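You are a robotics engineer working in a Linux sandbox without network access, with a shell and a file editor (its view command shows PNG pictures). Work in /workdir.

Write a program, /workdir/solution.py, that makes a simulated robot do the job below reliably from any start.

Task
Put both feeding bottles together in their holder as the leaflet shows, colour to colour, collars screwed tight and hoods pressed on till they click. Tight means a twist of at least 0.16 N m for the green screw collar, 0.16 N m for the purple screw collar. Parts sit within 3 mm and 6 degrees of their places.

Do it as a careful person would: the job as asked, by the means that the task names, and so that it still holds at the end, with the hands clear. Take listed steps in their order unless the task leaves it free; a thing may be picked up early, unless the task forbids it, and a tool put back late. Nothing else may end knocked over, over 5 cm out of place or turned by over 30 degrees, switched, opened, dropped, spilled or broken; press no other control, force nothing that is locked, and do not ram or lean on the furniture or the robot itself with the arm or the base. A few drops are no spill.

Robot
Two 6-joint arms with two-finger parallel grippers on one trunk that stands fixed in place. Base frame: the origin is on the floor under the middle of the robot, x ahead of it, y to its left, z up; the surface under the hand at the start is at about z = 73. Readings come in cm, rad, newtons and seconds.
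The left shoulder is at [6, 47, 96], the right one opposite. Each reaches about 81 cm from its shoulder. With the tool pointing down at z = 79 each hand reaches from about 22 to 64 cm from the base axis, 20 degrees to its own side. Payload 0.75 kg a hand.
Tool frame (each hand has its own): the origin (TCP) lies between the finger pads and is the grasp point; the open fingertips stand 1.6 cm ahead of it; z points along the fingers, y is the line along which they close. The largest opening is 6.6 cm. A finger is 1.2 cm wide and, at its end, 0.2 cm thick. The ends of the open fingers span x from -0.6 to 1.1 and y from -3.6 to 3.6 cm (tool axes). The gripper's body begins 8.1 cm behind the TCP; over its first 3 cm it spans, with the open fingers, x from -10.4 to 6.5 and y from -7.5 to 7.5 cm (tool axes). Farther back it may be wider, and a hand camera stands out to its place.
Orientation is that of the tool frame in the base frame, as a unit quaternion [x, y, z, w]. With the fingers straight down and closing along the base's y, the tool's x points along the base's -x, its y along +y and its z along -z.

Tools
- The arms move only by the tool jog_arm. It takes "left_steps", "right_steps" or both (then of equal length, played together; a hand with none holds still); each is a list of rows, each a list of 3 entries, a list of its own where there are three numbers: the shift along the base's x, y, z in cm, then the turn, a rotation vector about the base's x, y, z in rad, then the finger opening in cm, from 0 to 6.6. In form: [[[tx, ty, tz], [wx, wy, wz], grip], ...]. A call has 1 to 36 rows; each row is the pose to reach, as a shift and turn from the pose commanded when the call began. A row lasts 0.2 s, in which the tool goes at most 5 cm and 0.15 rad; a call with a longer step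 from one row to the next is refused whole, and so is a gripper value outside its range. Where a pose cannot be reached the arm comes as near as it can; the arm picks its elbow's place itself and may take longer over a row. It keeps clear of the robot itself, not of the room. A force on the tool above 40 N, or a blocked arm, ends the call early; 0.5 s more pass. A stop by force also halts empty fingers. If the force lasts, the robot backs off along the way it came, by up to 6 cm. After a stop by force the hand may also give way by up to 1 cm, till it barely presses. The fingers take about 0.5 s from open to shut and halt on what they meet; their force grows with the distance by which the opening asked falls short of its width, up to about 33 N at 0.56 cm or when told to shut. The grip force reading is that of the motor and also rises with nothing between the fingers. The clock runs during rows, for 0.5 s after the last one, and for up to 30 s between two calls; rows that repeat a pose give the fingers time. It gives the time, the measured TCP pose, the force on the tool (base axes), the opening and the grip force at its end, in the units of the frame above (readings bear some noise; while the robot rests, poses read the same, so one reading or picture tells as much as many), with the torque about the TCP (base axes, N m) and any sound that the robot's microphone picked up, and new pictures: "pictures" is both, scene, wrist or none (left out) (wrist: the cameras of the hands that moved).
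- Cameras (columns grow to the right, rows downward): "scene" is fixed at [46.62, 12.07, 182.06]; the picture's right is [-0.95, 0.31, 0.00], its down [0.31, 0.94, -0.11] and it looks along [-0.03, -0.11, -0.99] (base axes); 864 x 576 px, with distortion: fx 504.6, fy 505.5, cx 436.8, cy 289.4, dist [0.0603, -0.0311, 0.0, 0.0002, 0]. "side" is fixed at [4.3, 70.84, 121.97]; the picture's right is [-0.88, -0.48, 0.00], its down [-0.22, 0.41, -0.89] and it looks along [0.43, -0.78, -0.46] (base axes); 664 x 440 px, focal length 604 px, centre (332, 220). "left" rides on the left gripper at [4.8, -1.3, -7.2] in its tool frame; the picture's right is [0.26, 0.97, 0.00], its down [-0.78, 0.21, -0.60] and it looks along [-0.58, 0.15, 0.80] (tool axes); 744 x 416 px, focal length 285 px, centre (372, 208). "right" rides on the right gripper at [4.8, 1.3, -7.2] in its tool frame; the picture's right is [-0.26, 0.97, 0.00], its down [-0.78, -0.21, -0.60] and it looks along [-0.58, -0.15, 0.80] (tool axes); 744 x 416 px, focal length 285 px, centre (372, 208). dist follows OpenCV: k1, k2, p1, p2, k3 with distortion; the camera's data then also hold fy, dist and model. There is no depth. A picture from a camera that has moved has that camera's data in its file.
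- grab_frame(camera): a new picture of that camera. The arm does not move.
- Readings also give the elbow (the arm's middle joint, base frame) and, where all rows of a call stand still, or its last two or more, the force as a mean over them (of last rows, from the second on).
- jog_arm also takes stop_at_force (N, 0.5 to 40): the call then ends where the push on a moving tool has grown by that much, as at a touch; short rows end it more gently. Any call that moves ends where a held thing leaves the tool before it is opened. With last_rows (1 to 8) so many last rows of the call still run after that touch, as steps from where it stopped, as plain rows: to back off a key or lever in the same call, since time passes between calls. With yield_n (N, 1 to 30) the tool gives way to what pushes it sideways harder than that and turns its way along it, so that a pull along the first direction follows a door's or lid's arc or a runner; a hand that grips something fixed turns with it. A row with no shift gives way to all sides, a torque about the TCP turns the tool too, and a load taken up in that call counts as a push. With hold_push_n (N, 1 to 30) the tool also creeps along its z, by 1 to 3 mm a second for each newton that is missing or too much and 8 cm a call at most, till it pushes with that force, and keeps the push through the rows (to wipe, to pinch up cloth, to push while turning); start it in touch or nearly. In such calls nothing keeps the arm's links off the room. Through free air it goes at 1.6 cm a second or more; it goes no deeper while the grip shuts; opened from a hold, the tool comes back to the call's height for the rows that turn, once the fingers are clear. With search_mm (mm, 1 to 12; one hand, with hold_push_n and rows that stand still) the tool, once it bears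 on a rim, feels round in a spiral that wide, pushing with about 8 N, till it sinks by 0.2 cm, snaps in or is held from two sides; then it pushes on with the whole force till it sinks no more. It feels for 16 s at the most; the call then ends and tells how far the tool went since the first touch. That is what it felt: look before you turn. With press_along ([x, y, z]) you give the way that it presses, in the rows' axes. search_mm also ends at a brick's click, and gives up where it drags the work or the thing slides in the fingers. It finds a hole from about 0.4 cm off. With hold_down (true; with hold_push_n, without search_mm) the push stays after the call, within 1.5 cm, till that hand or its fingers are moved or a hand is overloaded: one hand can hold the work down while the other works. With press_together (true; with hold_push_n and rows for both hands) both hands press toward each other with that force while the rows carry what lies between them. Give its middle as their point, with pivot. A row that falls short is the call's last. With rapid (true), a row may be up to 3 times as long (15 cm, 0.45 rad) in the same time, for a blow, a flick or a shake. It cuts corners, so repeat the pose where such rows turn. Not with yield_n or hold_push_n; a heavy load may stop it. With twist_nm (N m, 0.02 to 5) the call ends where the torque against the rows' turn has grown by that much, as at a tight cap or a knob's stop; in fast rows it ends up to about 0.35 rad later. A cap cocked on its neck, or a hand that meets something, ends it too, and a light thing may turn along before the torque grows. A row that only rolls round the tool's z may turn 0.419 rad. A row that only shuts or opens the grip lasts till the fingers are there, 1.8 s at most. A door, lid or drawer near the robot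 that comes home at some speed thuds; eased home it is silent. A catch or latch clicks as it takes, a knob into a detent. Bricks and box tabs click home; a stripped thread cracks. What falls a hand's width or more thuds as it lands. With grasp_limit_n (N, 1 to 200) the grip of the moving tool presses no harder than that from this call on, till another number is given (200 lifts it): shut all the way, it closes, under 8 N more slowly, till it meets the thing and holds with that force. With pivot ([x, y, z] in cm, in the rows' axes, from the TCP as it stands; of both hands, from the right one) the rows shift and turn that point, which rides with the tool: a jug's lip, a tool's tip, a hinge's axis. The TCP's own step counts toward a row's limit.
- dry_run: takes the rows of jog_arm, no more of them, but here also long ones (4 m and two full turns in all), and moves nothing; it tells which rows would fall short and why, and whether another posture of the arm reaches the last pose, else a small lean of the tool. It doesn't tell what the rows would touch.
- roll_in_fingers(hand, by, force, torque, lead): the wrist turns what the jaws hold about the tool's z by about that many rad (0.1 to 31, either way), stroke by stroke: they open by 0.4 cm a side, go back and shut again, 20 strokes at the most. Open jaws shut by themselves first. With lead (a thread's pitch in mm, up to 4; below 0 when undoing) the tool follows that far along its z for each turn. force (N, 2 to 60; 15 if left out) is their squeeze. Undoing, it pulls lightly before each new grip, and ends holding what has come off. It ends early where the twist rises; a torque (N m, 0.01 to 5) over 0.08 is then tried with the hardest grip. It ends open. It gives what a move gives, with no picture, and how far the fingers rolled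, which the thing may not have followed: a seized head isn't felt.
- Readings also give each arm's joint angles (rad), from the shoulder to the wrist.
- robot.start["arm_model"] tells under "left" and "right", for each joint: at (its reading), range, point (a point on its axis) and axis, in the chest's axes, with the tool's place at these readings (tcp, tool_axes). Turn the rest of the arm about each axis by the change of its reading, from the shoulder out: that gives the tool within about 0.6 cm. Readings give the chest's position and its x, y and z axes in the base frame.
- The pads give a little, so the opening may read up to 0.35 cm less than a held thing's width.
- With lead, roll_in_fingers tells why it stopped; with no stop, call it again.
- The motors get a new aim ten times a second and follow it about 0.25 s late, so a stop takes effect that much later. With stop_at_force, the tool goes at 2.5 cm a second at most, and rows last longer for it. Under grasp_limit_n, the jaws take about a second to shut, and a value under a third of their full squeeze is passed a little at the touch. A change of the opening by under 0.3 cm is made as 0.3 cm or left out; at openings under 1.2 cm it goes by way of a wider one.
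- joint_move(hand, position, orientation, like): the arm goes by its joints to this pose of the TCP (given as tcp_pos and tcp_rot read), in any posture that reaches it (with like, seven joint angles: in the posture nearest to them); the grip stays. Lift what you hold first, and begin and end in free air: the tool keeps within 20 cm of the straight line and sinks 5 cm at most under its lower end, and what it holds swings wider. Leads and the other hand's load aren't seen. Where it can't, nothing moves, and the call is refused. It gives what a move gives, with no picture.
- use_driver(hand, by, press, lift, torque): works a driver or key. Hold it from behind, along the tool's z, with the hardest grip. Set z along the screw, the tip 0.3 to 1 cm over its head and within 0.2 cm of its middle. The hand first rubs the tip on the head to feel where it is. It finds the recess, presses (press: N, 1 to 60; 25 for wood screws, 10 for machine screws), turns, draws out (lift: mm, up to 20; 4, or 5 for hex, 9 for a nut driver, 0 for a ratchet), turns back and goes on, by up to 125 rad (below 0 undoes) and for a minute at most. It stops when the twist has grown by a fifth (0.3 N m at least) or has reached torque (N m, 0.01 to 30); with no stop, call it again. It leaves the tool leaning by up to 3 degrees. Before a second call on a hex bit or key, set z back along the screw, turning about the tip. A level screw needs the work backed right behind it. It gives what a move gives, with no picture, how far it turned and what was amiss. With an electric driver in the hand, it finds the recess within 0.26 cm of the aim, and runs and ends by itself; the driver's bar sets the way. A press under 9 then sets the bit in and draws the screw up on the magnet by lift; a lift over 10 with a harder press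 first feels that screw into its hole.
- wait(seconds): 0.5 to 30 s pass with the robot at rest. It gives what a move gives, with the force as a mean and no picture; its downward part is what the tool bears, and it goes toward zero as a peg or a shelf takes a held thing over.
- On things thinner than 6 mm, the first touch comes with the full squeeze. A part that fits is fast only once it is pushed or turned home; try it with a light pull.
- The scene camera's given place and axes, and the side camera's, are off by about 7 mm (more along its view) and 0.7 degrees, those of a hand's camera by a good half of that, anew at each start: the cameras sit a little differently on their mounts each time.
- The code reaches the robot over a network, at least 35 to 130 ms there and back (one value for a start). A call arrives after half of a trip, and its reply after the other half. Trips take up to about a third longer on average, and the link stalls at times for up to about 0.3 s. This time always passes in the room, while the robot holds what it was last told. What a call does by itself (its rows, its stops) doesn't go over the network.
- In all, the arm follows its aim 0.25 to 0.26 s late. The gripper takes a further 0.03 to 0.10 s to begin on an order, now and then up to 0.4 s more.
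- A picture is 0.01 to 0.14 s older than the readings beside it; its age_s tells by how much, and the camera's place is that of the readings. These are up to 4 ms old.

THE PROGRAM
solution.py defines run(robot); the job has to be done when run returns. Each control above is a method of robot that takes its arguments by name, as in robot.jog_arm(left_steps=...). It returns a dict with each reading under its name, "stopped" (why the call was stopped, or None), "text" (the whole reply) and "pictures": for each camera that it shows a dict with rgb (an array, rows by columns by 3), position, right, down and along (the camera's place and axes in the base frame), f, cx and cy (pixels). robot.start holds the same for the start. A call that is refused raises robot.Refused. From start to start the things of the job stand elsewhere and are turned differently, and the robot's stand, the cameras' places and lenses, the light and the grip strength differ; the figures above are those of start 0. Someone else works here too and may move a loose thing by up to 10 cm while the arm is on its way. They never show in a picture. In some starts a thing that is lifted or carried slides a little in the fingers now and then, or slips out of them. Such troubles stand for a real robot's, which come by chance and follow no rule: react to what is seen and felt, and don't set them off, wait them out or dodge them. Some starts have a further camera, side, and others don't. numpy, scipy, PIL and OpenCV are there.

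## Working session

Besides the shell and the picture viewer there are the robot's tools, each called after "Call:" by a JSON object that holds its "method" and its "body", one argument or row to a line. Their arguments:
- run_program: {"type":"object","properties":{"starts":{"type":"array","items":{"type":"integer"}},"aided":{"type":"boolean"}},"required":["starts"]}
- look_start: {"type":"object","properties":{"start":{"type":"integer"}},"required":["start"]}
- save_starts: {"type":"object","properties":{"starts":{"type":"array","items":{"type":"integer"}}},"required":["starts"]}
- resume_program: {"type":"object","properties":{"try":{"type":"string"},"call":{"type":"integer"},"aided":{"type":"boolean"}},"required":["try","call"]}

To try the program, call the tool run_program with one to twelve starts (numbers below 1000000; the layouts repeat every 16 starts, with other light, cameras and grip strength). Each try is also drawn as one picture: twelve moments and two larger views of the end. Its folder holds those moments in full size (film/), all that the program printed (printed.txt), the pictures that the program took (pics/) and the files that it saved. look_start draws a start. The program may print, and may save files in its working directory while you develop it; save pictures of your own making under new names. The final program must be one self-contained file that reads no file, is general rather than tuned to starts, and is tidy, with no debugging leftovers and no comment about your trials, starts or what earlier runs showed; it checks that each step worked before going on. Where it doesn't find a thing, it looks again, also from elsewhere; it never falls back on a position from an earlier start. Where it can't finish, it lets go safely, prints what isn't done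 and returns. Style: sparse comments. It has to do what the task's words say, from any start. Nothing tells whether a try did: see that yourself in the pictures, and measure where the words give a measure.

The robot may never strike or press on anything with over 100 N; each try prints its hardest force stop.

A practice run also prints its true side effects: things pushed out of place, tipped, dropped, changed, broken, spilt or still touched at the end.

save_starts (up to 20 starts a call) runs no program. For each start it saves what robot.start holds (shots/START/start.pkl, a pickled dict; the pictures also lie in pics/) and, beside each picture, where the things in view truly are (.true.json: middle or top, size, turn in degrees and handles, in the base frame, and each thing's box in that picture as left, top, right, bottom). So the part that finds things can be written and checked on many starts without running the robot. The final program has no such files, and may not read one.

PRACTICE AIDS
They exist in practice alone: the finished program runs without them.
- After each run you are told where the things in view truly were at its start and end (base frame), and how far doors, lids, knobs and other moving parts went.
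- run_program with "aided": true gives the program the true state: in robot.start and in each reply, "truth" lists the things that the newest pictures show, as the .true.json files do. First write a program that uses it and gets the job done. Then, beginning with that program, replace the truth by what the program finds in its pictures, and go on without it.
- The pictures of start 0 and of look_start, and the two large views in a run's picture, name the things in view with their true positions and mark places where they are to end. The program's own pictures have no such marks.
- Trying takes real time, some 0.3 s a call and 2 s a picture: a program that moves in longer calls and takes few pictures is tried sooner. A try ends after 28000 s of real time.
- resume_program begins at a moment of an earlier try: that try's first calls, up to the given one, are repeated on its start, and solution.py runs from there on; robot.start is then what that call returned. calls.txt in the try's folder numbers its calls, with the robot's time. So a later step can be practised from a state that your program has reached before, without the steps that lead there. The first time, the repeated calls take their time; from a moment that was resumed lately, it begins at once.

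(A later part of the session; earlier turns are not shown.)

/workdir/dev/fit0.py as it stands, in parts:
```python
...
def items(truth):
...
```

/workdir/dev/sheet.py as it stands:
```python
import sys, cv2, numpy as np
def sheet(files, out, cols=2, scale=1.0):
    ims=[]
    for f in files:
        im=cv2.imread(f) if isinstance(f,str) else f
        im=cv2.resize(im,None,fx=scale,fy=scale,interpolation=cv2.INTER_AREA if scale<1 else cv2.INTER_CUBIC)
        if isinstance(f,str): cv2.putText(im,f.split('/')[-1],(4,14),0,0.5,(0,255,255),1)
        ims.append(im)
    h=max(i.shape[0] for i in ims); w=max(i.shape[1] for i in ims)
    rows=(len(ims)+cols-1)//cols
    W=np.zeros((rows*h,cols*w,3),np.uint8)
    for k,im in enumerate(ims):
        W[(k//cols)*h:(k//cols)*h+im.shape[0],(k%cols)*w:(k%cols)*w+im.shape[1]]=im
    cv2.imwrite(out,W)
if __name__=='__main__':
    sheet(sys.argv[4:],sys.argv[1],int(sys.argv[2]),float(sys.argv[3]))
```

```bash
cd /workdir; cat dev/mot0.py; cat dev/cal9.py; cat dev/kin0.py
```

```text
import numpy as np, cv2, pickle
from scipy.spatial.transform import Rotation as Rot
np.set_printoptions(precision=2,suppress=True,linewidth=220)
def unit(v): return v/ (np.linalg.norm(v,axis=-1,keepdims=True)+1e-12)
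def pose(R,p):
    T=np.eye(4); T[:3,:3]=R; T[:3,3]=p; return T
def inv(T): return pose(T[:3,:3].T,-T[:3,:3].T@T[:3,3])
def rot(w): return cv2.Rodrigues(np.asarray(w,float))[0]
def rotvec(R): return Rot.from_matrix(R).as_rotvec()
def apply(T,P): return P@T[:3,:3].T+T[:3,3]
def step(x): return pose(rot(x[3:]),x[:3])
def shift(*p): return pose(np.eye(3),p)
def Rz(a): c,s=np.cos(a),np.sin(a); return np.array([[c,-s,0],[s,c,0],[0,0,1.]])
def Ry(a): c,s=np.cos(a),np.sin(a); return np.array([[c,0,s],[0,1,0],[-s,0,c]])
LOG=[]
class Arm:
    def __init__(s,robot,h,x):
        s.robot=robot; s.h=h; s.S=np.array([6,47 if h=='left' else -47,96.]); s.sg=np.array([-1,1,1,-1,1,-1]) if h=='left' else np.ones(6)
        s.x=np.array(x); s.read(robot.start); s.cmd=s.q.copy(); s.grip=6.6
        s.play=np.tile([0.,1],(6,1))*np.array([5,17,12,12,6,6])[:,None]*1e-3; s.play[:,0]=np.array([0,-8,5,0,0,0])*1e-3
        s.P=np.array([np.diag([1e-4,(.4*p)**2]) for p in s.play[:,1]])
    def read(s,r): s.r=r; s.q=np.delete(r[s.h+'_joint angles'],2)*s.sg
    def fk(s,a,axes=False):
        R0=Rz(a[0]); R1=R0@Ry(a[1]); R2=R1@Ry(a[2]); R3=R2@Rz(a[3]); R4=R3@Ry(a[4]); R5=R4@Rz(a[5])
        E=s.S+R1@[5.955,0,30]; W=E+R2@[0,0,30]; T=pose(R5,W+R5@[0,0,19.97])
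        if axes: return T,np.array([R0[:,2],R1[:,1],R2[:,1],R3[:,2],R4[:,1],R5[:,2]]),np.array([s.S,s.S,E,W,W,W])
        return T
    def ik(s,T):
        R=T[:3,:3]; W=T[:3,3]-19.97*R[:,2]-s.S; a0=np.arctan2(W[1],W[0]); r=np.hypot(W[0],W[1]); l1=np.hypot(5.955,30); b=np.arctan2(5.955,30); d=min(np.hypot(r,W[2]),60.5)
        a1=np.arctan2(r,W[2])-np.arccos((l1*l1+d*d-900)/(2*l1*d))-b
        a2=np.pi-np.arccos((l1*l1+900-d*d)/(2*l1*30))+b
        M=(Rz(a0)@Ry(a1+a2)).T@R
        return np.array([a0,a1,a2,np.arctan2(M[1,2],M[0,2]),np.arccos(M[2,2]),np.arctan2(M[2,1],-M[2,0])])
    def base(s): return shift(*s.S)@step(s.x[6:12])@shift(*-s.S)
    def tool(s): return s.base()@s.fk(s.q+s.x[:6])
    def solve(s,T): return s.ik(inv(s.base())@T)-s.x[:6]
    def call(s,name,**k):
        r=getattr(s.robot,name)(**k); LOG.append((name,{a:b for a,b in k.items() if 'steps' not in a},r))
        if s.h+'_width' in r: s.read(r)
        extra=[l for l in r['text'].split('\n') if not l.startswith(('left_','right_','time','chest','right joints','left joints'))]
        if extra: print('   >>',name,extra)
        return r
    def sync(s,T=None):
        q=s.q if T is None else s.solve(T); F=s.fk(q)
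        s.call('joint_move',hand=s.h,position=list(F[:3,3]),orientation=list(Rot.from_matrix(F[:3,:3]).as_quat()),like=list(np.insert(q*s.sg,2,0))); s.cmd=q.copy()
    def send(s,cmds,**k):
        for i in range(0,len(cmds),36):
            A=s.fk(s.cmd); part=cmds[i:i+36]; rows=[]
            for c in part:
                F=s.fk(c); rows.append([list(F[:3,3]-A[:3,3]),list(rotvec(F[:3,:3]@A[:3,:3].T)),s.grip])
            kk=dict(k); 
            if i+36<len(cmds): kk.pop('pictures',None)
            r=s.call('jog_arm',**{s.h+'_steps':rows},**kk); s.cmd=np.array(part[-1])
        return r
    def drive(s,qs,learn=True,**k):
        q=s.q.copy(); q0=q.copy(); cmd=s.cmd.copy(); cmds=[]; way=np.zeros(6)
        for t in qs:
            d=t-q; m=abs(d)>.0012; way=np.where(m,np.sign(d),way)
            cmd=np.where(m,t+s.play[:,0]+way*s.play[:,1],cmd); q=np.where(m,t,q); cmds.append(cmd)
        r=s.send(cmds+cmds[-1:],**k)
        if learn and not r['stopped']:
            for j in range(6):
                s.P[j,0,0]+=(.0005)**2+(.01*np.linalg.norm((q-q0)[1:5]))**2
                if way[j]:
                    Hh=np.array([1,way[j]]); K=s.P[j]@Hh/(Hh@s.P[j]@Hh+.002**2)
                    s.play[j]+=K*(s.cmd[j]-s.q[j]-Hh@s.play[j]); s.P[j]-=np.outer(K,Hh@s.P[j])
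        return r
    def move(s,T,v=2.5,**k):
        A=s.tool(); d=T[:3,3]-A[:3,3]; w=rotvec(T[:3,:3]@A[:3,:3].T)
        n=int(max(np.linalg.norm(d)/v,np.linalg.norm(w)/.08))+1
        return s.drive([s.solve(pose(rot(w*t)@A[:3,:3],A[:3,3]+d*t)) for t in np.arange(1,n+1)/n],**k)
    def err(s,T):
        A=s.tool(); return np.r_[A[:3,3]-T[:3,3],np.degrees(rotvec(A[:3,:3]@T[:3,:3].T))]
    def settle(s,T,tol=.05,show=False):
        for i in range(6):
            e=s.err(T)
            if show: print('     settle',i,e)
            if np.hypot(*e[:2])<tol and abs(e[2])<.2 and np.linalg.norm(e[3:])<1: break
            F,ax,pts=s.fk(s.q+s.x[:6],True); J=np.c_[np.cross(ax,F[:3,3]-pts),ax].T
            W=np.array([1,1,.3,5,5,2]); rhs=-np.r_[e[:3],np.radians(e[3:])]*W; A=J*W[:,None]
            best=None
            for m in range(1,64):
                act=np.array([m>>j&1 for j in range(6)],bool); x=np.zeros(6); x[act]=np.linalg.lstsq(A[:,act],rhs,rcond=None)[0]
                c=((A@x-rhs)**2).sum()+(A[:,act]**2).sum()*.002**2
                if (abs(x[act])>.0013).all() and (best is None or c<best[0]): best=(c,x)
            if best is None: break
            s.drive([s.q+best[1]])
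        print('   settled',i,s.err(T))
    def jaws(s,g,n=4,**k):
        s.grip=g; r=s.send([s.cmd]*n,**k); print('   jaws',g,r[s.h+'_width'],r[s.h+'_grip_force']); return r
    def down(s,p,yaw=0,lean=0):
        az=np.arctan2(*(np.array(p)-s.S)[1::-1]); return pose(Rz(az)@Ry(-lean)@Rz(yaw)@Ry(np.pi),p)
    def state(s,tag=''):
        T=s.tool(); print(tag,'tool',T[:3,3],'z',T[:3,2],'lag',np.round((s.cmd-s.q)*1e3),'F',s.r[s.h+'_force'],s.r[s.h+'_moment'],s.r[s.h+'_width'])
def truth(robot,*names):
    r=robot.grab_frame(camera='scene'); LOG.append(('grab',{},r))
    for t in r['truth']:
        if any(n in t['name'] for n in names): print('   TRUE',t['name'],t['centre'],t['yaw'],t['tilt'],t['foot_top_z'])
    return r['truth']
CAL={'left': [-0.00787, 0.00121, -0.00042, 0.03227, 0.0013, 0.03338, 0.06511, -0.14921, -0.05855, 0.00229, -0.00054, -0.00194, 0.11112, -0.16734, 0.39482, 0.00306, -0.00439, -0.00223], 'right': [0.00072, -0.00472, -0.00217, -0.00449, -0.00588, 0.02758, -0.14143, 0.05821, -0.01536, 0.00032, 0.00573, 0.00018, 0.07586, -0.15696, 0.58104, 0.00413, -0.00319, -0.00144]}
import numpy as np
from scipy.spatial.transform import Rotation as Rot
def Rz(a): c,s=np.cos(a),np.sin(a); return np.array([[c,-s,0],[s,c,0],[0,0,1.]])
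def Ry(a): c,s=np.cos(a),np.sin(a); return np.array([[c,0,s],[0,1,0],[-s,0,c]])
SH0={'left':np.array([6,47,96.]),'right':np.array([6,-47,96.])}
SG={'left':np.array([-1,1,1,-1,1,-1]),'right':np.ones(6)}
def canon(h,q): return np.delete(q,2)*SG[h]
def fk(h,a):
    R0=Rz(a[0]); R1=R0@Ry(a[1]); R2=R1@Ry(a[2]); R3=R2@Rz(a[3]); R4=R3@Ry(a[4]); R5=R4@Rz(a[5])
    S=SH0[h]; E=S+R1@[5.955,0,30]; W=E+R2@[0,0,30]; p=W+R5@[0,0,20]
    T=np.eye(4); T[:3,:3]=R5; T[:3,3]=p
    ax=np.array([R0[:,2],R1[:,1],R2[:,1],R3[:,2],R4[:,1],R5[:,2]]); pts=np.array([S,S,E,W,W,W])
    return T,ax,pts
def ik(h,R,p):
    W=p-20*R[:,2]-SH0[h]; a0=np.arctan2(W[1],W[0]); r=np.hypot(W[0],W[1]); d=np.hypot(r,W[2]); l1=np.hypot(5.955,30); b=np.arctan2(5.955,30)
    if d>l1+30-.3: return None
    a1=np.arctan2(r,W[2])-np.arccos((l1*l1+d*d-900)/(2*l1*d))-b
    a2=np.pi-np.arccos((l1*l1+900-d*d)/(2*l1*30))+b
    M=(Rz(a0)@Ry(a1+a2)).T@R
    a=np.array([a0,a1,a2,np.arctan2(M[1,2],M[0,2]),np.arccos(M[2,2]),np.arctan2(M[2,1],-M[2,0])])
    if a[1]>1.2 or abs(a[3])>1.4 or a[4]>2.15 or a[4]<.25 or abs(a[5])>3: return None
    return a
```

```bash
cd /workdir; cat dev/fit0.py; sed -n '/^def run/,$p' solution.py
```

```text
import numpy as np, cv2
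from scipy.spatial.transform import Rotation as Rot

def unit(v): return v/ (np.linalg.norm(v,axis=-1,keepdims=True)+1e-12)
def pose(R,p):
    T=np.eye(4); T[:3,:3]=R; T[:3,3]=p; return T
def inv(T): return pose(T[:3,:3].T,-T[:3,:3].T@T[:3,3])
def rot(w): return cv2.Rodrigues(np.asarray(w,float))[0]
def rotvec(R): return Rot.from_matrix(R).as_rotvec()
def apply(T,P): return P@T[:3,:3].T+T[:3,3]
def step(x): return pose(rot(x[3:]),x[:3])

class Lathe:
    def __init__(s, profile, creases=(), bands=()):
        s.p=np.array(profile,float); s.creases=creases; s.bands=bands
        s.d=np.diff(s.p,axis=0)
        s.n=unit(np.stack([s.d[:,1],-s.d[:,0]],1))
    def hits(s,P,D,lo,hi):
        r0,z0=s.p[:-1].T; dr,dz=s.d.T
        dz=np.where(abs(dz)<1e-3,1e-3,dz); k=dr/dz
        a0=r0+k*(P[:,2:]-z0); a1=k*D[:,2:]
        A=(D[:,:2]**2).sum(1)[:,None]-a1**2
        B=(P[:,:2]*D[:,:2]).sum(1)[:,None]-a0*a1
        C=(P[:,:2]**2).sum(1)[:,None]-a0**2
        disc=B*B-A*C; root=np.sqrt(np.maximum(disc,0)); out=False
        for t in ((-B+root)/A,(-B-root)/A):
            u=(P[:,2:]+t*D[:,2:]-z0)/dz
            out=out|((disc>0)&(t>lo)&(t<hi)&(u>=0)&(u<=1))
        return out.any(1)
    def outline(s,c,gap):
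        rho,phi=np.hypot(c[0],c[1])+1e-9,np.arctan2(c[1],c[0])
        off=s.n[:,0]*s.p[:-1,0]+s.n[:,1]*(s.p[:-1,1]-c[2])
        rows=[]
        def ring(r,z):
            n=max(8,int(2*np.pi*r/gap)); return (np.arange(n)+.5)*2*np.pi/n
        for i in range(1,len(s.p)-1):
            r,z=s.p[i]; a=ring(r,z)
            fa,fb=(s.n[j,0]*rho*np.cos(a)>off[j] for j in (i-1,i))
            convex=s.d[i-1,0]*s.d[i,1]-s.d[i-1,1]*s.d[i,0]>0
            n=unit(s.n[i-1]+s.n[i])
            for m,kind in ((( fa!=fb)&convex,0),(fa&fb&(i in s.creases),1)):
                rows+=[(r,z,b,n[0],n[1],0,0,1,kind,i) for b in a[m]]
        for i,(n,d) in enumerate(zip(s.n,s.d)):
            if abs(off[i])<abs(n[0])*rho and n[0]>0:
                a=np.arccos(off[i]/(n[0]*rho)); m=max(1,round(np.hypot(*d)/gap))
                for t in (np.arange(m)+.5)/m:
                    r,z=s.p[i]+t*d
                    rows+=[(r,z,b,n[0],n[1],*unit(d),0,0,i+t) for b in (a,-a)]
        for j,(r,z,up) in enumerate(s.bands):
            a=ring(r,z)
            rows+=[(r,z,b,0.02,up,0,0,1,2,100+j) for b in a[rho*np.cos(a)>r*1.5]]
        r,z,a,nr,nz,tr,tz,ta,kind,idx=np.array(rows).T
        co,si=np.cos(a+phi),np.sin(a+phi)
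        P=np.stack([r*co,r*si,z],1); N=np.stack([nr*co,nr*si,nz],1)
        T=np.stack([tr*co-ta*si,tr*si+ta*co,tz],1)
        Q=P+0.02*N+0.02*(kind==2)[:,None]*np.stack([co,si,0*co],1); D=unit(c-Q)
        keep=~s.hits(Q,D,0,1e3)
        kind[(kind==0)&s.hits(Q+.05*N,-D,0,1e3)]=1
        return P[keep],T[keep],N[keep],kind[keep].astype(int),idx[keep]

class Plate:
    def __init__(s,sx,sy,h,lo=.25): s.sx,s.sy,s.h,s.lo=sx,sy,h,lo
    def outline(s,c,gap):
        rows=[]
        for n,half,side in (((1,0),s.sx,s.sy),((-1,0),s.sx,s.sy),((0,1),s.sy,s.sx),((0,-1),s.sy,s.sx)):
            n=np.array([*n,0.]); t=np.array([-n[1],n[0],0])
            front=c@n>half/2
            for u in np.arange(-side/2+.6,side/2-.5,gap):
                rows.append((*(n*half/2+t*u+[0,0,s.lo if front else s.h]),*t,*unit(n+[0,0,-1 if front else 1]),0,front))
        a=np.array(rows); return a[:,:3],a[:,3:6],a[:,6:9],a[:,9].astype(int),a[:,10]
    def hits(s,P,D,lo,hi): return np.zeros(len(P),bool)

class View:
    def __init__(s,pic):
        rgb=pic['rgb']; s.f=np.array([pic['f'],pic.get('fy',pic['f'])]); s.c=np.array([pic['cx'],pic['cy']])-.5
        if 'dist' in pic:
            K=np.array([[s.f[0],0,s.c[0]],[0,s.f[1],s.c[1]],[0,0,1]])
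            mx,my=cv2.initUndistortRectifyMap(K,np.array(pic['dist'],float),None,K,rgb.shape[1::-1],cv2.CV_32FC1)
            rgb=cv2.remap(rgb,mx,my,cv2.INTER_CUBIC,borderMode=cv2.BORDER_REPLICATE)
        s.rgb=rgb; s.im=cv2.GaussianBlur(rgb.astype(np.float32),(0,0),.6)
        R=np.array([pic['right'],pic['down'],pic['along']]).T; u,_,v=np.linalg.svd(R)
        s.T=pose(u@v,pic['position']); s.h,s.w=rgb.shape[:2]
    def px(s,P): return P[...,:2]/np.maximum(P[...,2:],.1)*s.f+s.c
def sample(im,U):
    return cv2.remap(im,U[...,0].astype(np.float32),U[...,1].astype(np.float32),cv2.INTER_LINEAR,borderMode=cv2.BORDER_REPLICATE)

SH=dict(
 bottle=Lathe([(0,0),(2.5,0),(2.5,8.2),(1.95,9.2),(1.95,10.8),(1.7,10.8),(1.7,9.2),(0,9.2)],creases=(4,),bands=[(2.53,.3,-1),(2.53,1.,1),(2.53,7.,-1),(2.53,7.9,1)]),
 vent=Lathe([(0,0),(.4,0),(.4,6.8),(1.3,6.8),(1.6,7.4),(1.95,7.4),(1.95,7.6),(.6,7.6),(.6,8.8),(0,8.8)],creases=(6,8)),
 teat=Lathe([(0,0),(1.95,0),(1.95,.2),(1.45,.2),(1.4,1.5),(1.1,2.1),(.5,2.5),(.6,3.4),(.45,3.85),(0,4)],creases=(2,)),
 collar=Lathe([(0,0),(2.5,0),(2.5,1.7),(2.1,1.9),(2.1,2.4),(1.95,2.65),(1.55,2.65),(1.55,1.9),(0,1.9)],creases=(6,)),
 hood=Lathe([(0,0),(2.45,0),(2.45,1.9),(1.4,3.9),(.8,4.25),(0,4.3)]),
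 ring=Lathe([(0,1),(3.1,1),(3.1,3.5),(2.85,3.5),(2.58,3.22),(2.58,1),(0,1)],creases=(1,2,4,5)),
 plate=Plate(19,8.5,.95), board=Plate(20,21,.8),
 peg=Lathe([(0,.8),(1,.8),(1,3.8),(.5,3.8),(.5,1),(0,1)],creases=(2,3)))

def items(truth):
    out=[]
    for t in truth:
        n=t['name']; c=np.array(t['centre'],float); R=rot([0,0,np.radians(t['yaw'])])
        col=next((k for k in ('green','purple','blue','amber') if k in n),None)
        if 'holder' in n:
            T=pose(R,[*c[:2],73]); out.append(('plate','white',T))
            out+= [('ring','green',T@pose(np.eye(3),[-4.8,0,0])),('ring','purple',T@pose(np.eye(3),[4.8,0,0]))]
        elif 'board' in n: out.append(('board',None,pose(R,[*c[:2],73])))
        elif t['tilt']==0 and 'leaflet' not in n:
            k=next(k for k in ('hood','collar','vent','teat','bottle') if k in n)
            out.append((k,col,pose(R,[*c[:2],t['foot_top_z'][0]])))
    return out

def contour(view,Tc,shape,To,gap=.25):
    M=inv(Tc)@To; P,T,N,kind,idx=shape.outline(inv(M)[:3,3],gap)
    X=apply(M,P); u=view.px(X); t=view.px(apply(M,P+.01*T))-u
    n=unit(np.stack([t[:,1],-t[:,0]],1)); n*=np.sign(((view.px(apply(M,P+.01*N))-u)*n).sum(1))[:,None]
    ok=(X[:,2]>2)&(u[:,0]>2)&(u[:,1]>2)&(u[:,0]<view.w-3)&(u[:,1]<view.h-3)
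    return P[ok],X[ok],u[ok],n[ok],kind[ok],idx[ok]
def draw(view,Tc,its,z=2):
    im=cv2.resize(view.rgb[...,::-1],None,fx=z,fy=z,interpolation=cv2.INTER_CUBIC)
    for k,col,To in its:
        P,X,u,n,kind,idx=contour(view,Tc,SH[k],To)
        for a,kk in zip(u,kind): cv2.circle(im,tuple(np.round(((a+.5)*z-.5)*8).astype(int)),5,[(0,0,255),(0,255,255),(255,0,255)][kk],-1,cv2.LINE_AA,3)
    return im

COL=dict(green=(-.42,-.27),blue=(-.5,.27),purple=(.2,.4))
def prepare(v,wood=None):
    im=v.im; l=np.log(cv2.GaussianBlur(im,(0,0),.7)+6); uv=np.stack([l[...,0]-l[...,1],l[...,2]-l[...,1]],-1)
    V=im.max(2)
    m=(uv[...,0]>.15)&(uv[...,1]<-.12)&(V>60)
    if wood is None: wood=np.median(uv[m],0)
    v.level=np.median(V[m]); v.wood=wood
    uv=uv-wood+np.float32([.26,-.3]); v.uv=uv
    lit=np.clip((V/v.level-.3)/.12,0,1)
    v.cls={}
    for k,d in COL.items():
        d=np.float32(d); s=(uv@d-.8*abs(uv@[d[1],-d[0]]))/(d@d)
        v.cls[k]=np.clip((s-.1)/.3,0,1).astype(np.float32)*np.clip((V/v.level-.15)/.15,0,1)
    sat=np.linalg.norm(uv,axis=-1)
    v.cls['white']=(np.clip((.28-sat)/.14,0,1)*np.clip((V/v.level-.55)/.2,0,1)).astype(np.float32)
    y=uv@np.float32([-.75,-.66])
    v.cls['amber']=(np.clip((y-.025)/.04,0,1)*np.clip((uv[...,0]-.05)/.08,0,1)*lit).astype(np.float32); v.cls[None]=v.cls['amber']
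    dark=((V<.45*v.level)&(sat<.25)).astype(np.uint8)
    dark=cv2.morphologyEx(dark,cv2.MORPH_OPEN,np.ones((3,3)))
    n,lab=cv2.connectedComponents(dark); keep=np.unique(np.r_[lab[-3],lab[150:,2],lab[150:,-3]]); 
    v.finger=cv2.dilate(np.isin(lab,keep[keep>0]).astype(np.uint8),np.ones((7,7))).astype(np.float32)
def responses(v,name,col,u,n,kind,L):
    k=np.arange(-L-2,L+3)[None,:,None]; U=u[:,None]+k*n[:,None]; t=np.stack([-n[:,1],n[:,0]],1)[:,None]
    I=(sample(v.im,U)+sample(v.im,U+t)+sample(v.im,U-t))/3
    g=np.linalg.norm(I[:,3:-1]-I[:,1:-3],axis=-1)/v.level
    m=sample(v.cls[col],U)
    if name=='bottle': m=np.where(kind[:,None]==2,m,np.maximum(m,sample(v.cls['white'],U)))
    a,b=m[:,:-4],m[:,4:]
    gate=np.where(kind[:,None]==1,.6*np.maximum(a,b),np.clip(a-b,0,1))
    if name=='teat': gate=np.maximum(gate,.7*a)
    return g*gate*(1-sample(v.finger,U)[:,2:-2]),g
def measure(v,name,col,u,n,kind,L):
    e,g=responses(v,name,col,u,n,kind,L+1); k=np.arange(-L-1,L+2)
    sc=np.sqrt(e)*np.exp(-.5*(k/L)**2); sc[:,[0,-1]]=0
    j=np.clip(sc.argmax(1),1,2*L+1); i=np.arange(len(j))
    a,b,c=e[i,j-1],e[i,j],e[i,j+1]
    d=k[j]+np.clip(.5*(a-c)/np.minimum(a-2*b+c,-1e-6),-.5,.5)
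    return d,np.clip(b/.15,0,1)*(b>.04)*(b>=a)*(b>=c)*np.where(kind==1,.5,1)
def jac(v,X,n):
    z=X[:,2:]; g=np.concatenate([n*v.f/z,-(n*v.f*X[:,:2]).sum(1)[:,None]/z**2],1)
    return g
def visible(v,Tc,its,i,gap):
    k,col,To=its[i]; P,X,u,n,kind,idx=contour(v,Tc,SH[k],To,gap)
    ok=sample(v.finger,u[:,None])[:,0]<.5 if len(u) else np.zeros(0,bool)
    W=apply(To,P)
    for j,(k2,_,T2) in enumerate(its):
        if j!=i and len(W):
            Q=apply(inv(T2),W); ok&=~SH[k2].hits(Q,unit(apply(inv(T2),Tc[:3,3])-Q),.1,1e3)
    return P[ok],X[ok],u[ok],n[ok],kind[ok],idx[ok]
def fitcam(v,its,Tc):
    T0=Tc
    def gather(Tc,names=None):
        out=[]
        for i,(k,col,To) in enumerate(its):
            z=apply(inv(Tc),To[:3,3]); d=np.linalg.norm(z)
            if d>50 or z[2]<0: continue
            c=visible(v,Tc,its,i,max(d/285*3,.1)*(2 if k in('board','plate') else 1))
            if len(c[0])>8: out.append((i,k,col,*c))
        return out
    G=gather(Tc)
    if not G: return None
    best=(-1,None)
    for wx in np.arange(-.12,.121,.015):
        for wy in np.arange(-.12,.121,.015):
            R=rot([wx,wy,0]); s=0
            for i,k,col,P,X,u,n,kind,idx in G:
                if k in('teat',): continue
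                e,_=responses(v,k,col,v.px(X[::3]@R),n[::3],kind[::3],3); s+=np.minimum(e.max(1),.2).sum()*(.5 if k=='board' else 1)
            if s>best[0]: best=(s,R)
    Tc=Tc@pose(best[1],[0,0,0])
    for L in (14,12,10,8,6,5,4,3,3,2,2):
        G=gather(Tc); H=np.diag([1/1.**2]*3+[1/.06**2]*3); M=inv(T0)@Tc; b=-H@np.r_[M[:3,3],rotvec(M[:3,:3])]; cnt=0; good=0; ss=0
        for i,k,col,P,X,u,n,kind,idx in G:
            d,w=measure(v,k,col,u,n,kind,L); g=jac(v,X,n); J=-np.c_[g,np.cross(X,g)]
            w=w/(1+(d/(.4*L))**2)*(.3 if k=='teat' else 1); H=H+.2*(J.T*w)@J; b=b+.2*(J.T*w)@d; cnt+=len(d); good+=((abs(d)<1.5)&(w>.05)).sum()
        Tc=Tc@step(np.linalg.solve(H,b))
    return Tc,H,good,cnt
def run(robot):
  try:
    L,R=(Arm(robot,h,CAL[h]) for h in('left','right'))
    R.sync(R.down([30,-40,98])); R.state('R')
    L.sync(L.down([37,45,95])); L.state('L')
    b=np.array([37.1,50.8,73]); ring=np.array([36.2,-1.9,74])-4.8*np.array([np.cos(.2967),np.sin(.2967),0])
    L.move(L.down(b+[0,0,15])); L.settle(L.down(b+[0,0,15]),show=True)
    G=L.down(b+[0,0,10.3]); L.move(G,v=1); L.settle(G,show=True)
    L.jaws(0,pictures='wrist'); L.state('gripped'); Tg=L.tool(); truth(robot,'green banded')
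    L.move(L.down(b+[0,0,24]),pictures='wrist'); truth(robot,'green banded'); L.state('up')
    P=L.down(ring+[0,0,10.3]); L.move(shift(0,0,12)@P); L.move(shift(0,0,3.3)@P,v=1.5); L.settle(shift(0,0,3.3)@P,show=True)
    L.send([L.cmd],pictures='wrist'); truth(robot,'green banded','holder'); L.state('above'); print(L.play*1e3)
    for dz in (2.6,2,1.2,.5,0,-.5,-1,-2):
        L.move(shift(0,0,dz)@P,v=.5,learn=False); L.state(f'dz {dz}')
    L.send([L.cmd],pictures='wrist'); truth(robot,'green banded','holder')
    for i in range(4):
        L.send([L.cmd+[0,0,0,0,0,.1]]); L.state('turn')
    truth(robot,'green banded','holder')
    L.move(shift(1.5,0,0)@L.tool(),v=.5,learn=False); L.state('side'); truth(robot,'green banded','holder')
    L.jaws(6.6); L.move(shift(0,0,6)@L.tool(),pictures='wrist'); truth(robot,'green banded','holder')
  finally: pickle.dump(LOG,open('log.pkl','wb'))
```

```bash
cd /workdir; python3 -c "
import json,glob
for s in (0,9,11,15):
    print(s)
    t=json.load(open(glob.glob(f'shots/{s}/pics/*scene.true.json')[0]))
    t=t if isinstance(t,list) else t[list(t)[0]]
    for x in t: print('  ',{k:v for k,v in x.items() if k not in('box',)})
" | cut -c1-220 | head -70
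```

```text
0Traceback (most recent call last):
  File "<string>", line 7, in <module>
    for x in t: print('  ',{k:v for k,v in x.items() if k not in('box',)})
             ^
TypeError: 'float' object is not iterable
```

View /workdir/runs/005_start9/film.png

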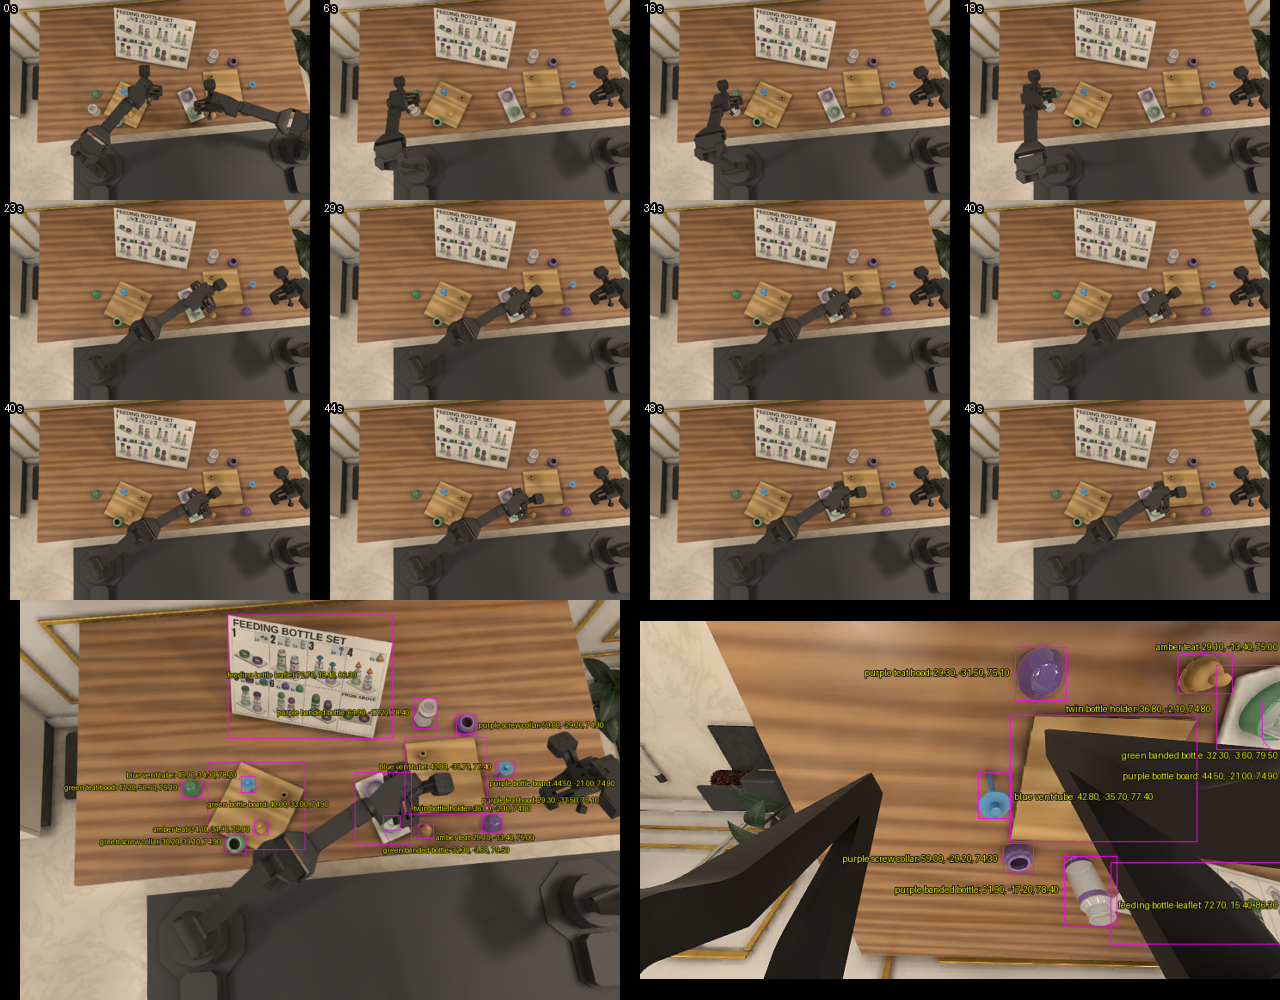

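```bash
cd /workdir; python3 -c "
import json,glob
t=json.load(open(glob.glob('shots/0/pics/*scene.true.json')[0]))
print(t.keys())
for s in range(16):
    seen={}
    for f in glob.glob(f'shots/{s}/pics/*.true.json'):
        t=json.load(open(f))
        for x in t['things']:
            seen[(x['name'],tuple(x['centre']))]=x
    def sh(n): return ''.join(w[0] for w in n.split()[:1])+n.split()[-1][:4]
    print(s,' '.join(f\"{sh(n)}({c[0]:.0f},{c[1]:.0f}\"+(f\",t{x['tilt']:.0f}\" if x['tilt'] else '')+(f\",y{x['yaw']:.0f}\" if 'holder' in n or 'leaf' in n or x['tilt']>45 else '')+')' for (n,c),x in sorted(seen.items())))
"

```

```text
dict_keys(['time_s', 'things'])
0 ateat(51,-28) ateat(56,20) btube(35,-25) btube(44,37) gbott(57,31) gboar(48,22) gcoll(39,23) ghood(46,28) pbott(54,-40) pboar(54,-38) pcoll(48,-46) phood(41,-42,t13) thold(41,-14,y-23)
1 ateat(37,-21,t22) ateat(58,28) btube(42,42) btube(63,-44) gbott(49,30) gboar(49,26) gcoll(38,24,t18) ghood(55,42) pbott(67,-26,t90,y101) pboar(49,-28) pcoll(33,-29) phood(42,-36) thold(41,-5,y-50)
2 ateat(35,-22) ateat(40,11) btube(42,19) btube(55,-22) gbott(51,21) gboar(48,17) gcoll(52,35) ghood(42,36) pbott(65,-47) pboar(50,-36) pcoll(48,-39) phood(37,-44,t11) thold(53,-7,y158)
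3 ateat(34,-32) ateat(35,31) btube(35,11) btube(55,-31) gbott(58,21) gboar(49,16) gcoll(53,31) ghood(44,31) pbott(66,-40) pboar(50,-41) pcoll(36,-41) phood(39,-50,t14) thold(45,-14,y148)
4 ateat(42,-21) ateat(47,17) btube(57,-30) btube(60,16) gbott(59,22) gboar(54,21) gcoll(59,33,t13) ghood(44,26) pbott(68,-46,t90,y-101) pboar(50,-38) pcoll(40,-35) phood(49,-44) thold(45,-6,y-120)
5 ateat(50,31) ateat(54,-31) btube(39,-26) btube(57,33) gbott(60,24) gboar(54,22) gcoll(46,19) ghood(64,34,t11) pbott(61,-45) pboar(54,-36) pcoll(52,-45) phood(70,-40) thold(53,-10,y118)
6 ateat(47,18) ateat(56,-56) btube(40,-32) btube(57,30) gbott(54,22) gboar(48,17) gcoll(42,28,t13) ghood(35,16) pbott(58,-38) pboar(50,-41) pcoll(44,-47) phood(35,-44) thold(41,-20,y-18)
7 ateat(34,-26) ateat(54,21) btube(38,31) btube(56,-31) gbott(58,13) gboar(49,15) gcoll(37,14,t12) ghood(52,31) pbott(55,-49) pboar(50,-41) pcoll(66,-46) phood(34,-37) thold(51,-10,y-92)
8 ateat(40,18,t24) ateat(53,-28) btube(58,-30) btube(61,23) gbott(57,33) gboar(52,25) gcoll(50,20) ghood(48,36,t15) pbott(72,-35) pboar(51,-34) pcoll(40,-32,t19) phood(46,-39) thold(56,-10,y-148)
9 ateat(29,-13) ateat(34,32) btube(43,-36) btube(45,34) fleaf(73,15,y-106) gbott(37,51) gboar(40,33) gcoll(30,39,t15) ghood(47,51) pbott(62,-17) pboar(44,-21) pcoll(59,-29) phood(29,-32) thold(36,-2,y17)
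10 ateat(27,-22) ateat(38,20) btube(48,-23) btube(50,33) gbott(51,41) gboar(44,27) gcoll(38,41) ghood(31,27,t11) pbott(63,-39,t90,y-83) pboar(43,-31) pcoll(33,-35,t19) phood(48,-35) thold(45,-9,y80)
11 ateat(35,-22) ateat(36,20,t13) btube(39,35) btube(45,-23) gbott(44,22) gboar(48,27) gcoll(46,41) ghood(52,31) pbott(62,-41) pcoll(66,-27) phood(51,-33) thold(41,-1,y15)
12 ateat(33,-22) ateat(52,16) btube(30,26) btube(50,-30) fleaf(73,-2,y-88) gbott(38,22) gboar(44,22) gcoll(50,37) ghood(30,17) pbott(61,-45) pboar(44,-36) pcoll(32,-34,t12) phood(45,-45) thold(42,-2,y9)
13 ateat(39,15) ateat(62,-50) btube(34,-29) btube(57,24) gbott(58,37) gboar(48,22) gcoll(50,28) ghood(39,33,t12) pbott(62,-38) pboar(55,-32) pcoll(55,-33) phood(34,-38) thold(50,-4,y-114)
14 ateat(34,-30) ateat(54,31) btube(41,32) btube(52,-56) gbott(55,19) gboar(48,15) gcoll(56,11) ghood(45,14) pbott(63,-42) pboar(50,-41) pcoll(35,-42) phood(55,-45) thold(45,-10,y-169)
15 ateat(44,-20) ateat(46,31) btube(53,-20) btube(54,26) gbott(54,42) gboar(48,32) gcoll(35,28) ghood(36,45) pbott(51,-27) pcoll(34,-23) phood(64,-27) thold(40,-2,y-76)
```

View /workdir/start0/pics/000_scene.png

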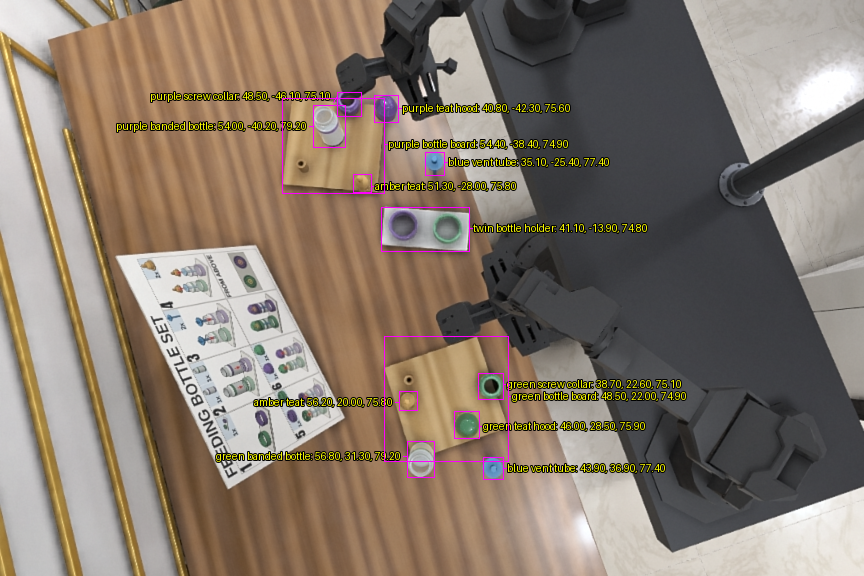

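```bash
cd /workdir; python3 - <<'E'
import pickle,numpy as np,json,glob
c=pickle.load(open('dev/cal2.pkl','rb'))
print(type(c), c.keys() if hasattr(c,'keys') else len(c))
for k,v in c.items(): print(k, type(v), np.shape(v) if not isinstance(v,dict) else v.keys())
seen={}
for f in glob.glob(f'shots/15/pics/*.true.json'):
    for x in json.load(open(f))['things']: seen[(x['name'],tuple(x['centre']))]=x
for x in seen.values(): print({k:v for k,v in x.items() if 'box' not in k})
E
cat dev/cal2.py; cat runs/005_start9/printed.txt | tail -40 | cut -c1-250
```

```text
<class 'dict'> dict_keys([('002_start0', 'right'), ('002_start0', 'left'), ('003_start11', 'left'), ('003_start11', 'right'), ('003_start15', 'left'), ('003_start15', 'right'), ('003_start9', 'right'), ('003_start9', 'left')])
import sys,pickle; sys.path.insert(0,'/workdir/dev')
from fit0 import *
from kin0 import *
from scipy.optimize import least_squares
from sheet import sheet
np.set_printoptions(precision=2,suppress=True,linewidth=220)
G=pickle.load(open('dev/err.pkl','rb'))
def tool(h,q,x):
    S=pose(np.eye(3),SH0[h]); F=fk(h,q+x[:6])[0]@pose(np.eye(3),[0,0,-.03]); return S@step(x[6:12])@inv(S)@F
sig=np.r_[.02,.01,.01,.04,.04,.04,[.4]*3,[.01]*3,.3,.3,.5,[.007]*3]
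out={}; ims=[]
for key,rows in G.items():
    h=key[1]; Ms=[inv(tool(h,r[3],np.zeros(18)))@r[1] for r in rows]
    M0=pose(Rot.from_matrix([m[:3,:3] for m in Ms]).mean().as_matrix(),np.mean([m[:3,3] for m in Ms],0))
    def res(x):
        o=[x/sig]
        for T,T0,Ci,q,prev in rows:
            E=inv(tool(h,q,x)@inv(tool(h,q,0*x))@T0@step(x[12:]))@T
            o.append(np.linalg.cholesky(np.linalg.inv(Ci+np.diag([.03**2]*3+[.002**2]*3))).T@np.r_[E[:3,3],rotvec(E[:3,:3])])
        return np.concatenate(o)
    s=least_squares(res,np.zeros(18),x_scale=sig,loss='soft_l1',f_scale=2); x=s.x; sd=np.sqrt(np.diag(np.linalg.inv(s.jac.T@s.jac)))
    print(key,'off',np.degrees(x[:6]),'base',x[6:9],np.degrees(x[9:12]),'mount',x[12:15],np.degrees(x[15:]),'sd',sd[12:15])
    out[key]=(x,M0)
    if key[0]=='002_start0': print(M0.round(4).tolist())
    L=pickle.load(open(f'runs/{key[0]}/log.pkl','rb')); v=View(L[0][2]['pictures'][h]); M=M0@step(x[12:])
    im=cv2.resize((255*(v.rgb[...,::-1]/255)**.55).astype(np.uint8),None,fx=3,fy=3,interpolation=cv2.INTER_CUBIC)
    for y in(-3.3,3.3):
        for xx in(-.6,0,.6):
            for z in (1.6,1,0,-1):
                u=v.px(apply(inv(M),np.array([xx,y,z]))); cv2.circle(im,tuple(np.round((u+.5)*3-.5).astype(int)),2,(0,0,255) if z==1.6 else (0,255,0),-1)
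    ims.append(im[330:730,720:1560])
pickle.dump(out,open('dev/cal2.pkl','wb'))
sheet(ims[:6],'/tmp/a.png',2)
gripped tool [37.22 50.77 83.79] z [ 0.02  0.01 -1.  ] lag [ 0. -9. -4. -0.  1.  4.] F [0.8, 0.7, 0.7] [-0.03, -0.05, 0.02] 3.81
   TRUE green banded bottle [37.1, 50.8, 78.4] 86.0 1 [73.0, 83.9]
   TRUE green banded bottle [36.8, 50.6, 91.5] 85.0 1 [86.0, 97.0]
up tool [37.01 50.67 96.87] z [-0.01  0.   -1.  ] lag [  9. -24. -16.  -7.   2.   8.] F [-0.6, -0.4, -1.9] [0.04, -0.01, -0.01] 3.81
     settle 0 [ 0.11  0.1  -0.1   0.06 -0.34 -0.28]
     settle 1 [-0.1   0.13 -0.25  0.09  0.25  0.3 ]
     settle 2 [-0.12  0.05 -0.25 -0.2   0.29  0.21]
     settle 3 [-0.04  0.01 -0.03 -0.42 -0.01  0.19]
   settled 3 [-0.04  0.01 -0.03 -0.42 -0.01  0.19]
   TRUE twin bottle holder [36.2, -1.9, 74.8] 17.0 0 [73.0, 76.5]
   TRUE green banded bottle [31.5, -3.3, 82.2] 16.0 1 [76.8, 87.7]
above tool [31.57 -3.29 87.57] z [ 0.   -0.01 -1.  ] lag [ -7. -34. -16.   5.   2.   3.] F [0.6, -1.3, -1.7] [-0.02, 0.02, 0.02] 3.81
[[ -3.04   3.48]
 [-29.33   9.25]
 [ -4.58   8.77]
 [  1.     3.17]
 [ -3.87   2.35]
 [ -2.49   3.93]]
dz 2.6 tool [31.69 -3.46 87.35] z [ 0.01 -0.01 -1.  ] lag [ -5. -11. -16.   0.   2.   4.] F [-2.5, 4.8, -0.4] [0.01, -0.02, 0.01] 3.81
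dz 2 tool [31.62 -3.38 86.41] z [ 0. -0. -1.] lag [  2. -18.   4.  -5.  -3.   3.] F [-0.6, 2.2, 0.6] [-0.08, -0.11, 0.01] 3.81
dz 1.2 tool [31.65 -3.42 85.89] z [ 0.01 -0.   -1.  ] lag [  2. -16.  10.  -5.  -9.   4.] F [1.2, -0.8, 1.1] [0.04, -0.02, 0.02] 3.81
dz 0.5 tool [31.59 -3.3  84.83] z [ 0.01 -0.01 -1.  ] lag [  2. -11. -11.  -4.   8.   3.] F [2.8, -4.3, 4.1] [-0.06, -0.03, 0.02] 3.81
dz 0 tool [31.51 -3.32 84.87] z [ 0. -0. -1.] lag [  2.  -9. -15.  -1.  -7.   4.] F [-2.5, 7.0, 1.5] [0.02, -0.04, 0.0] 3.81
dz -0.5 tool [31.65 -3.36 84.83] z [ 0.   -0.01 -1.  ] lag [ -0.  -1.   3.  -1. -12.   3.] F [-0.6, 0.0, 13.1] [0.29, 0.09, -0.04] 3.81
dz -1 tool [31.7  -3.44 84.91] z [ 0.01 -0.02 -1.  ] lag [ -0.   9.   4.  -1. -15.   3.] F [-1.2, 2.8, 15.8] [0.29, 0.2, -0.01] 3.81
dz -2 tool [31.7  -3.44 84.84] z [ 0.01 -0.03 -1.  ] lag [ -0.  28.  -2.  -1. -21.   3.] F [-4.2, 9.0, 21.4] [0.38, 0.18, -0.03] 3.84
   TRUE twin bottle holder [36.2, -1.9, 74.8] 17.0 0 [73.0, 76.5]
   TRUE green banded bottle [31.6, -3.4, 79.5] 16.0 1 [74.1, 85.0]
turn tool [31.82 -3.43 84.9 ] z [ 0.01 -0.03 -1.  ] lag [ -2.  29.  -2.  -1. -19.  21.] F [-5.2, 10.0, 23.7] [0.53, 0.11, 0.4] 3.84
turn tool [31.72 -3.48 84.9 ] z [ 0.01 -0.03 -1.  ] lag [ -0.  28.   0.  -1. -21.  18.] F [-6.8, 13.6, 21.4] [0.2, 0.18, 0.33] 3.84
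turn tool [31.78 -3.45 84.87] z [ 0.01 -0.03 -1.  ] lag [ -2.  26.   3.   1. -24.  15.] F [-3.6, 8.4, 21.2] [0.47, 0.24, 0.28] 3.84
turn tool [31.77 -3.46 84.87] z [ 0.01 -0.03 -1.  ] lag [ -2.  26.   3.   2. -24.  21.] F [-6.6, 11.5, 20.6] [0.2, 0.23, 0.38] 3.84
   TRUE twin bottle holder [36.2, -1.9, 74.8] 17.0 0 [73.0, 76.5]
   TRUE green banded bottle [31.7, -3.4, 79.6] -6.0 2 [74.1, 85.0]
side tool [32.32 -3.83 85.18] z [ 0.01 -0.03 -1.  ] lag [ 17. -11. -21.   6.  -3.   7.] F [-4.2, 4.2, 0.7] [0.09, 0.21, 0.09] 3.84
   TRUE twin bottle holder [36.8, -2.1, 74.8] 19.0 0 [73.0, 76.5]
   TRUE green banded bottle [32.3, -3.8, 79.8] -7.0 1 [74.3, 85.3]
   jaws 6.6 6.6 0.1
   TRUE twin bottle holder [36.8, -2.1, 74.8] 19.0 0 [73.0, 76.5]
   TRUE green banded bottle [32.3, -3.6, 79.5] -8.0 0 [74.1, 84.9]Traceback (most recent call last):
    result = a.shape
             ^^^^^^^
AttributeError: 'tuple' object has no attribute 'shape'

During handling of the above exception, another exception occurred:

Traceback (most recent call last):
  File "<stdin>", line 4, in <module>
ValueError: setting an array element with a sequence. The requested array has an inhomogeneous shape after 1 dimensions. The detected shape was (2,) + inhomogeneous part.
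```

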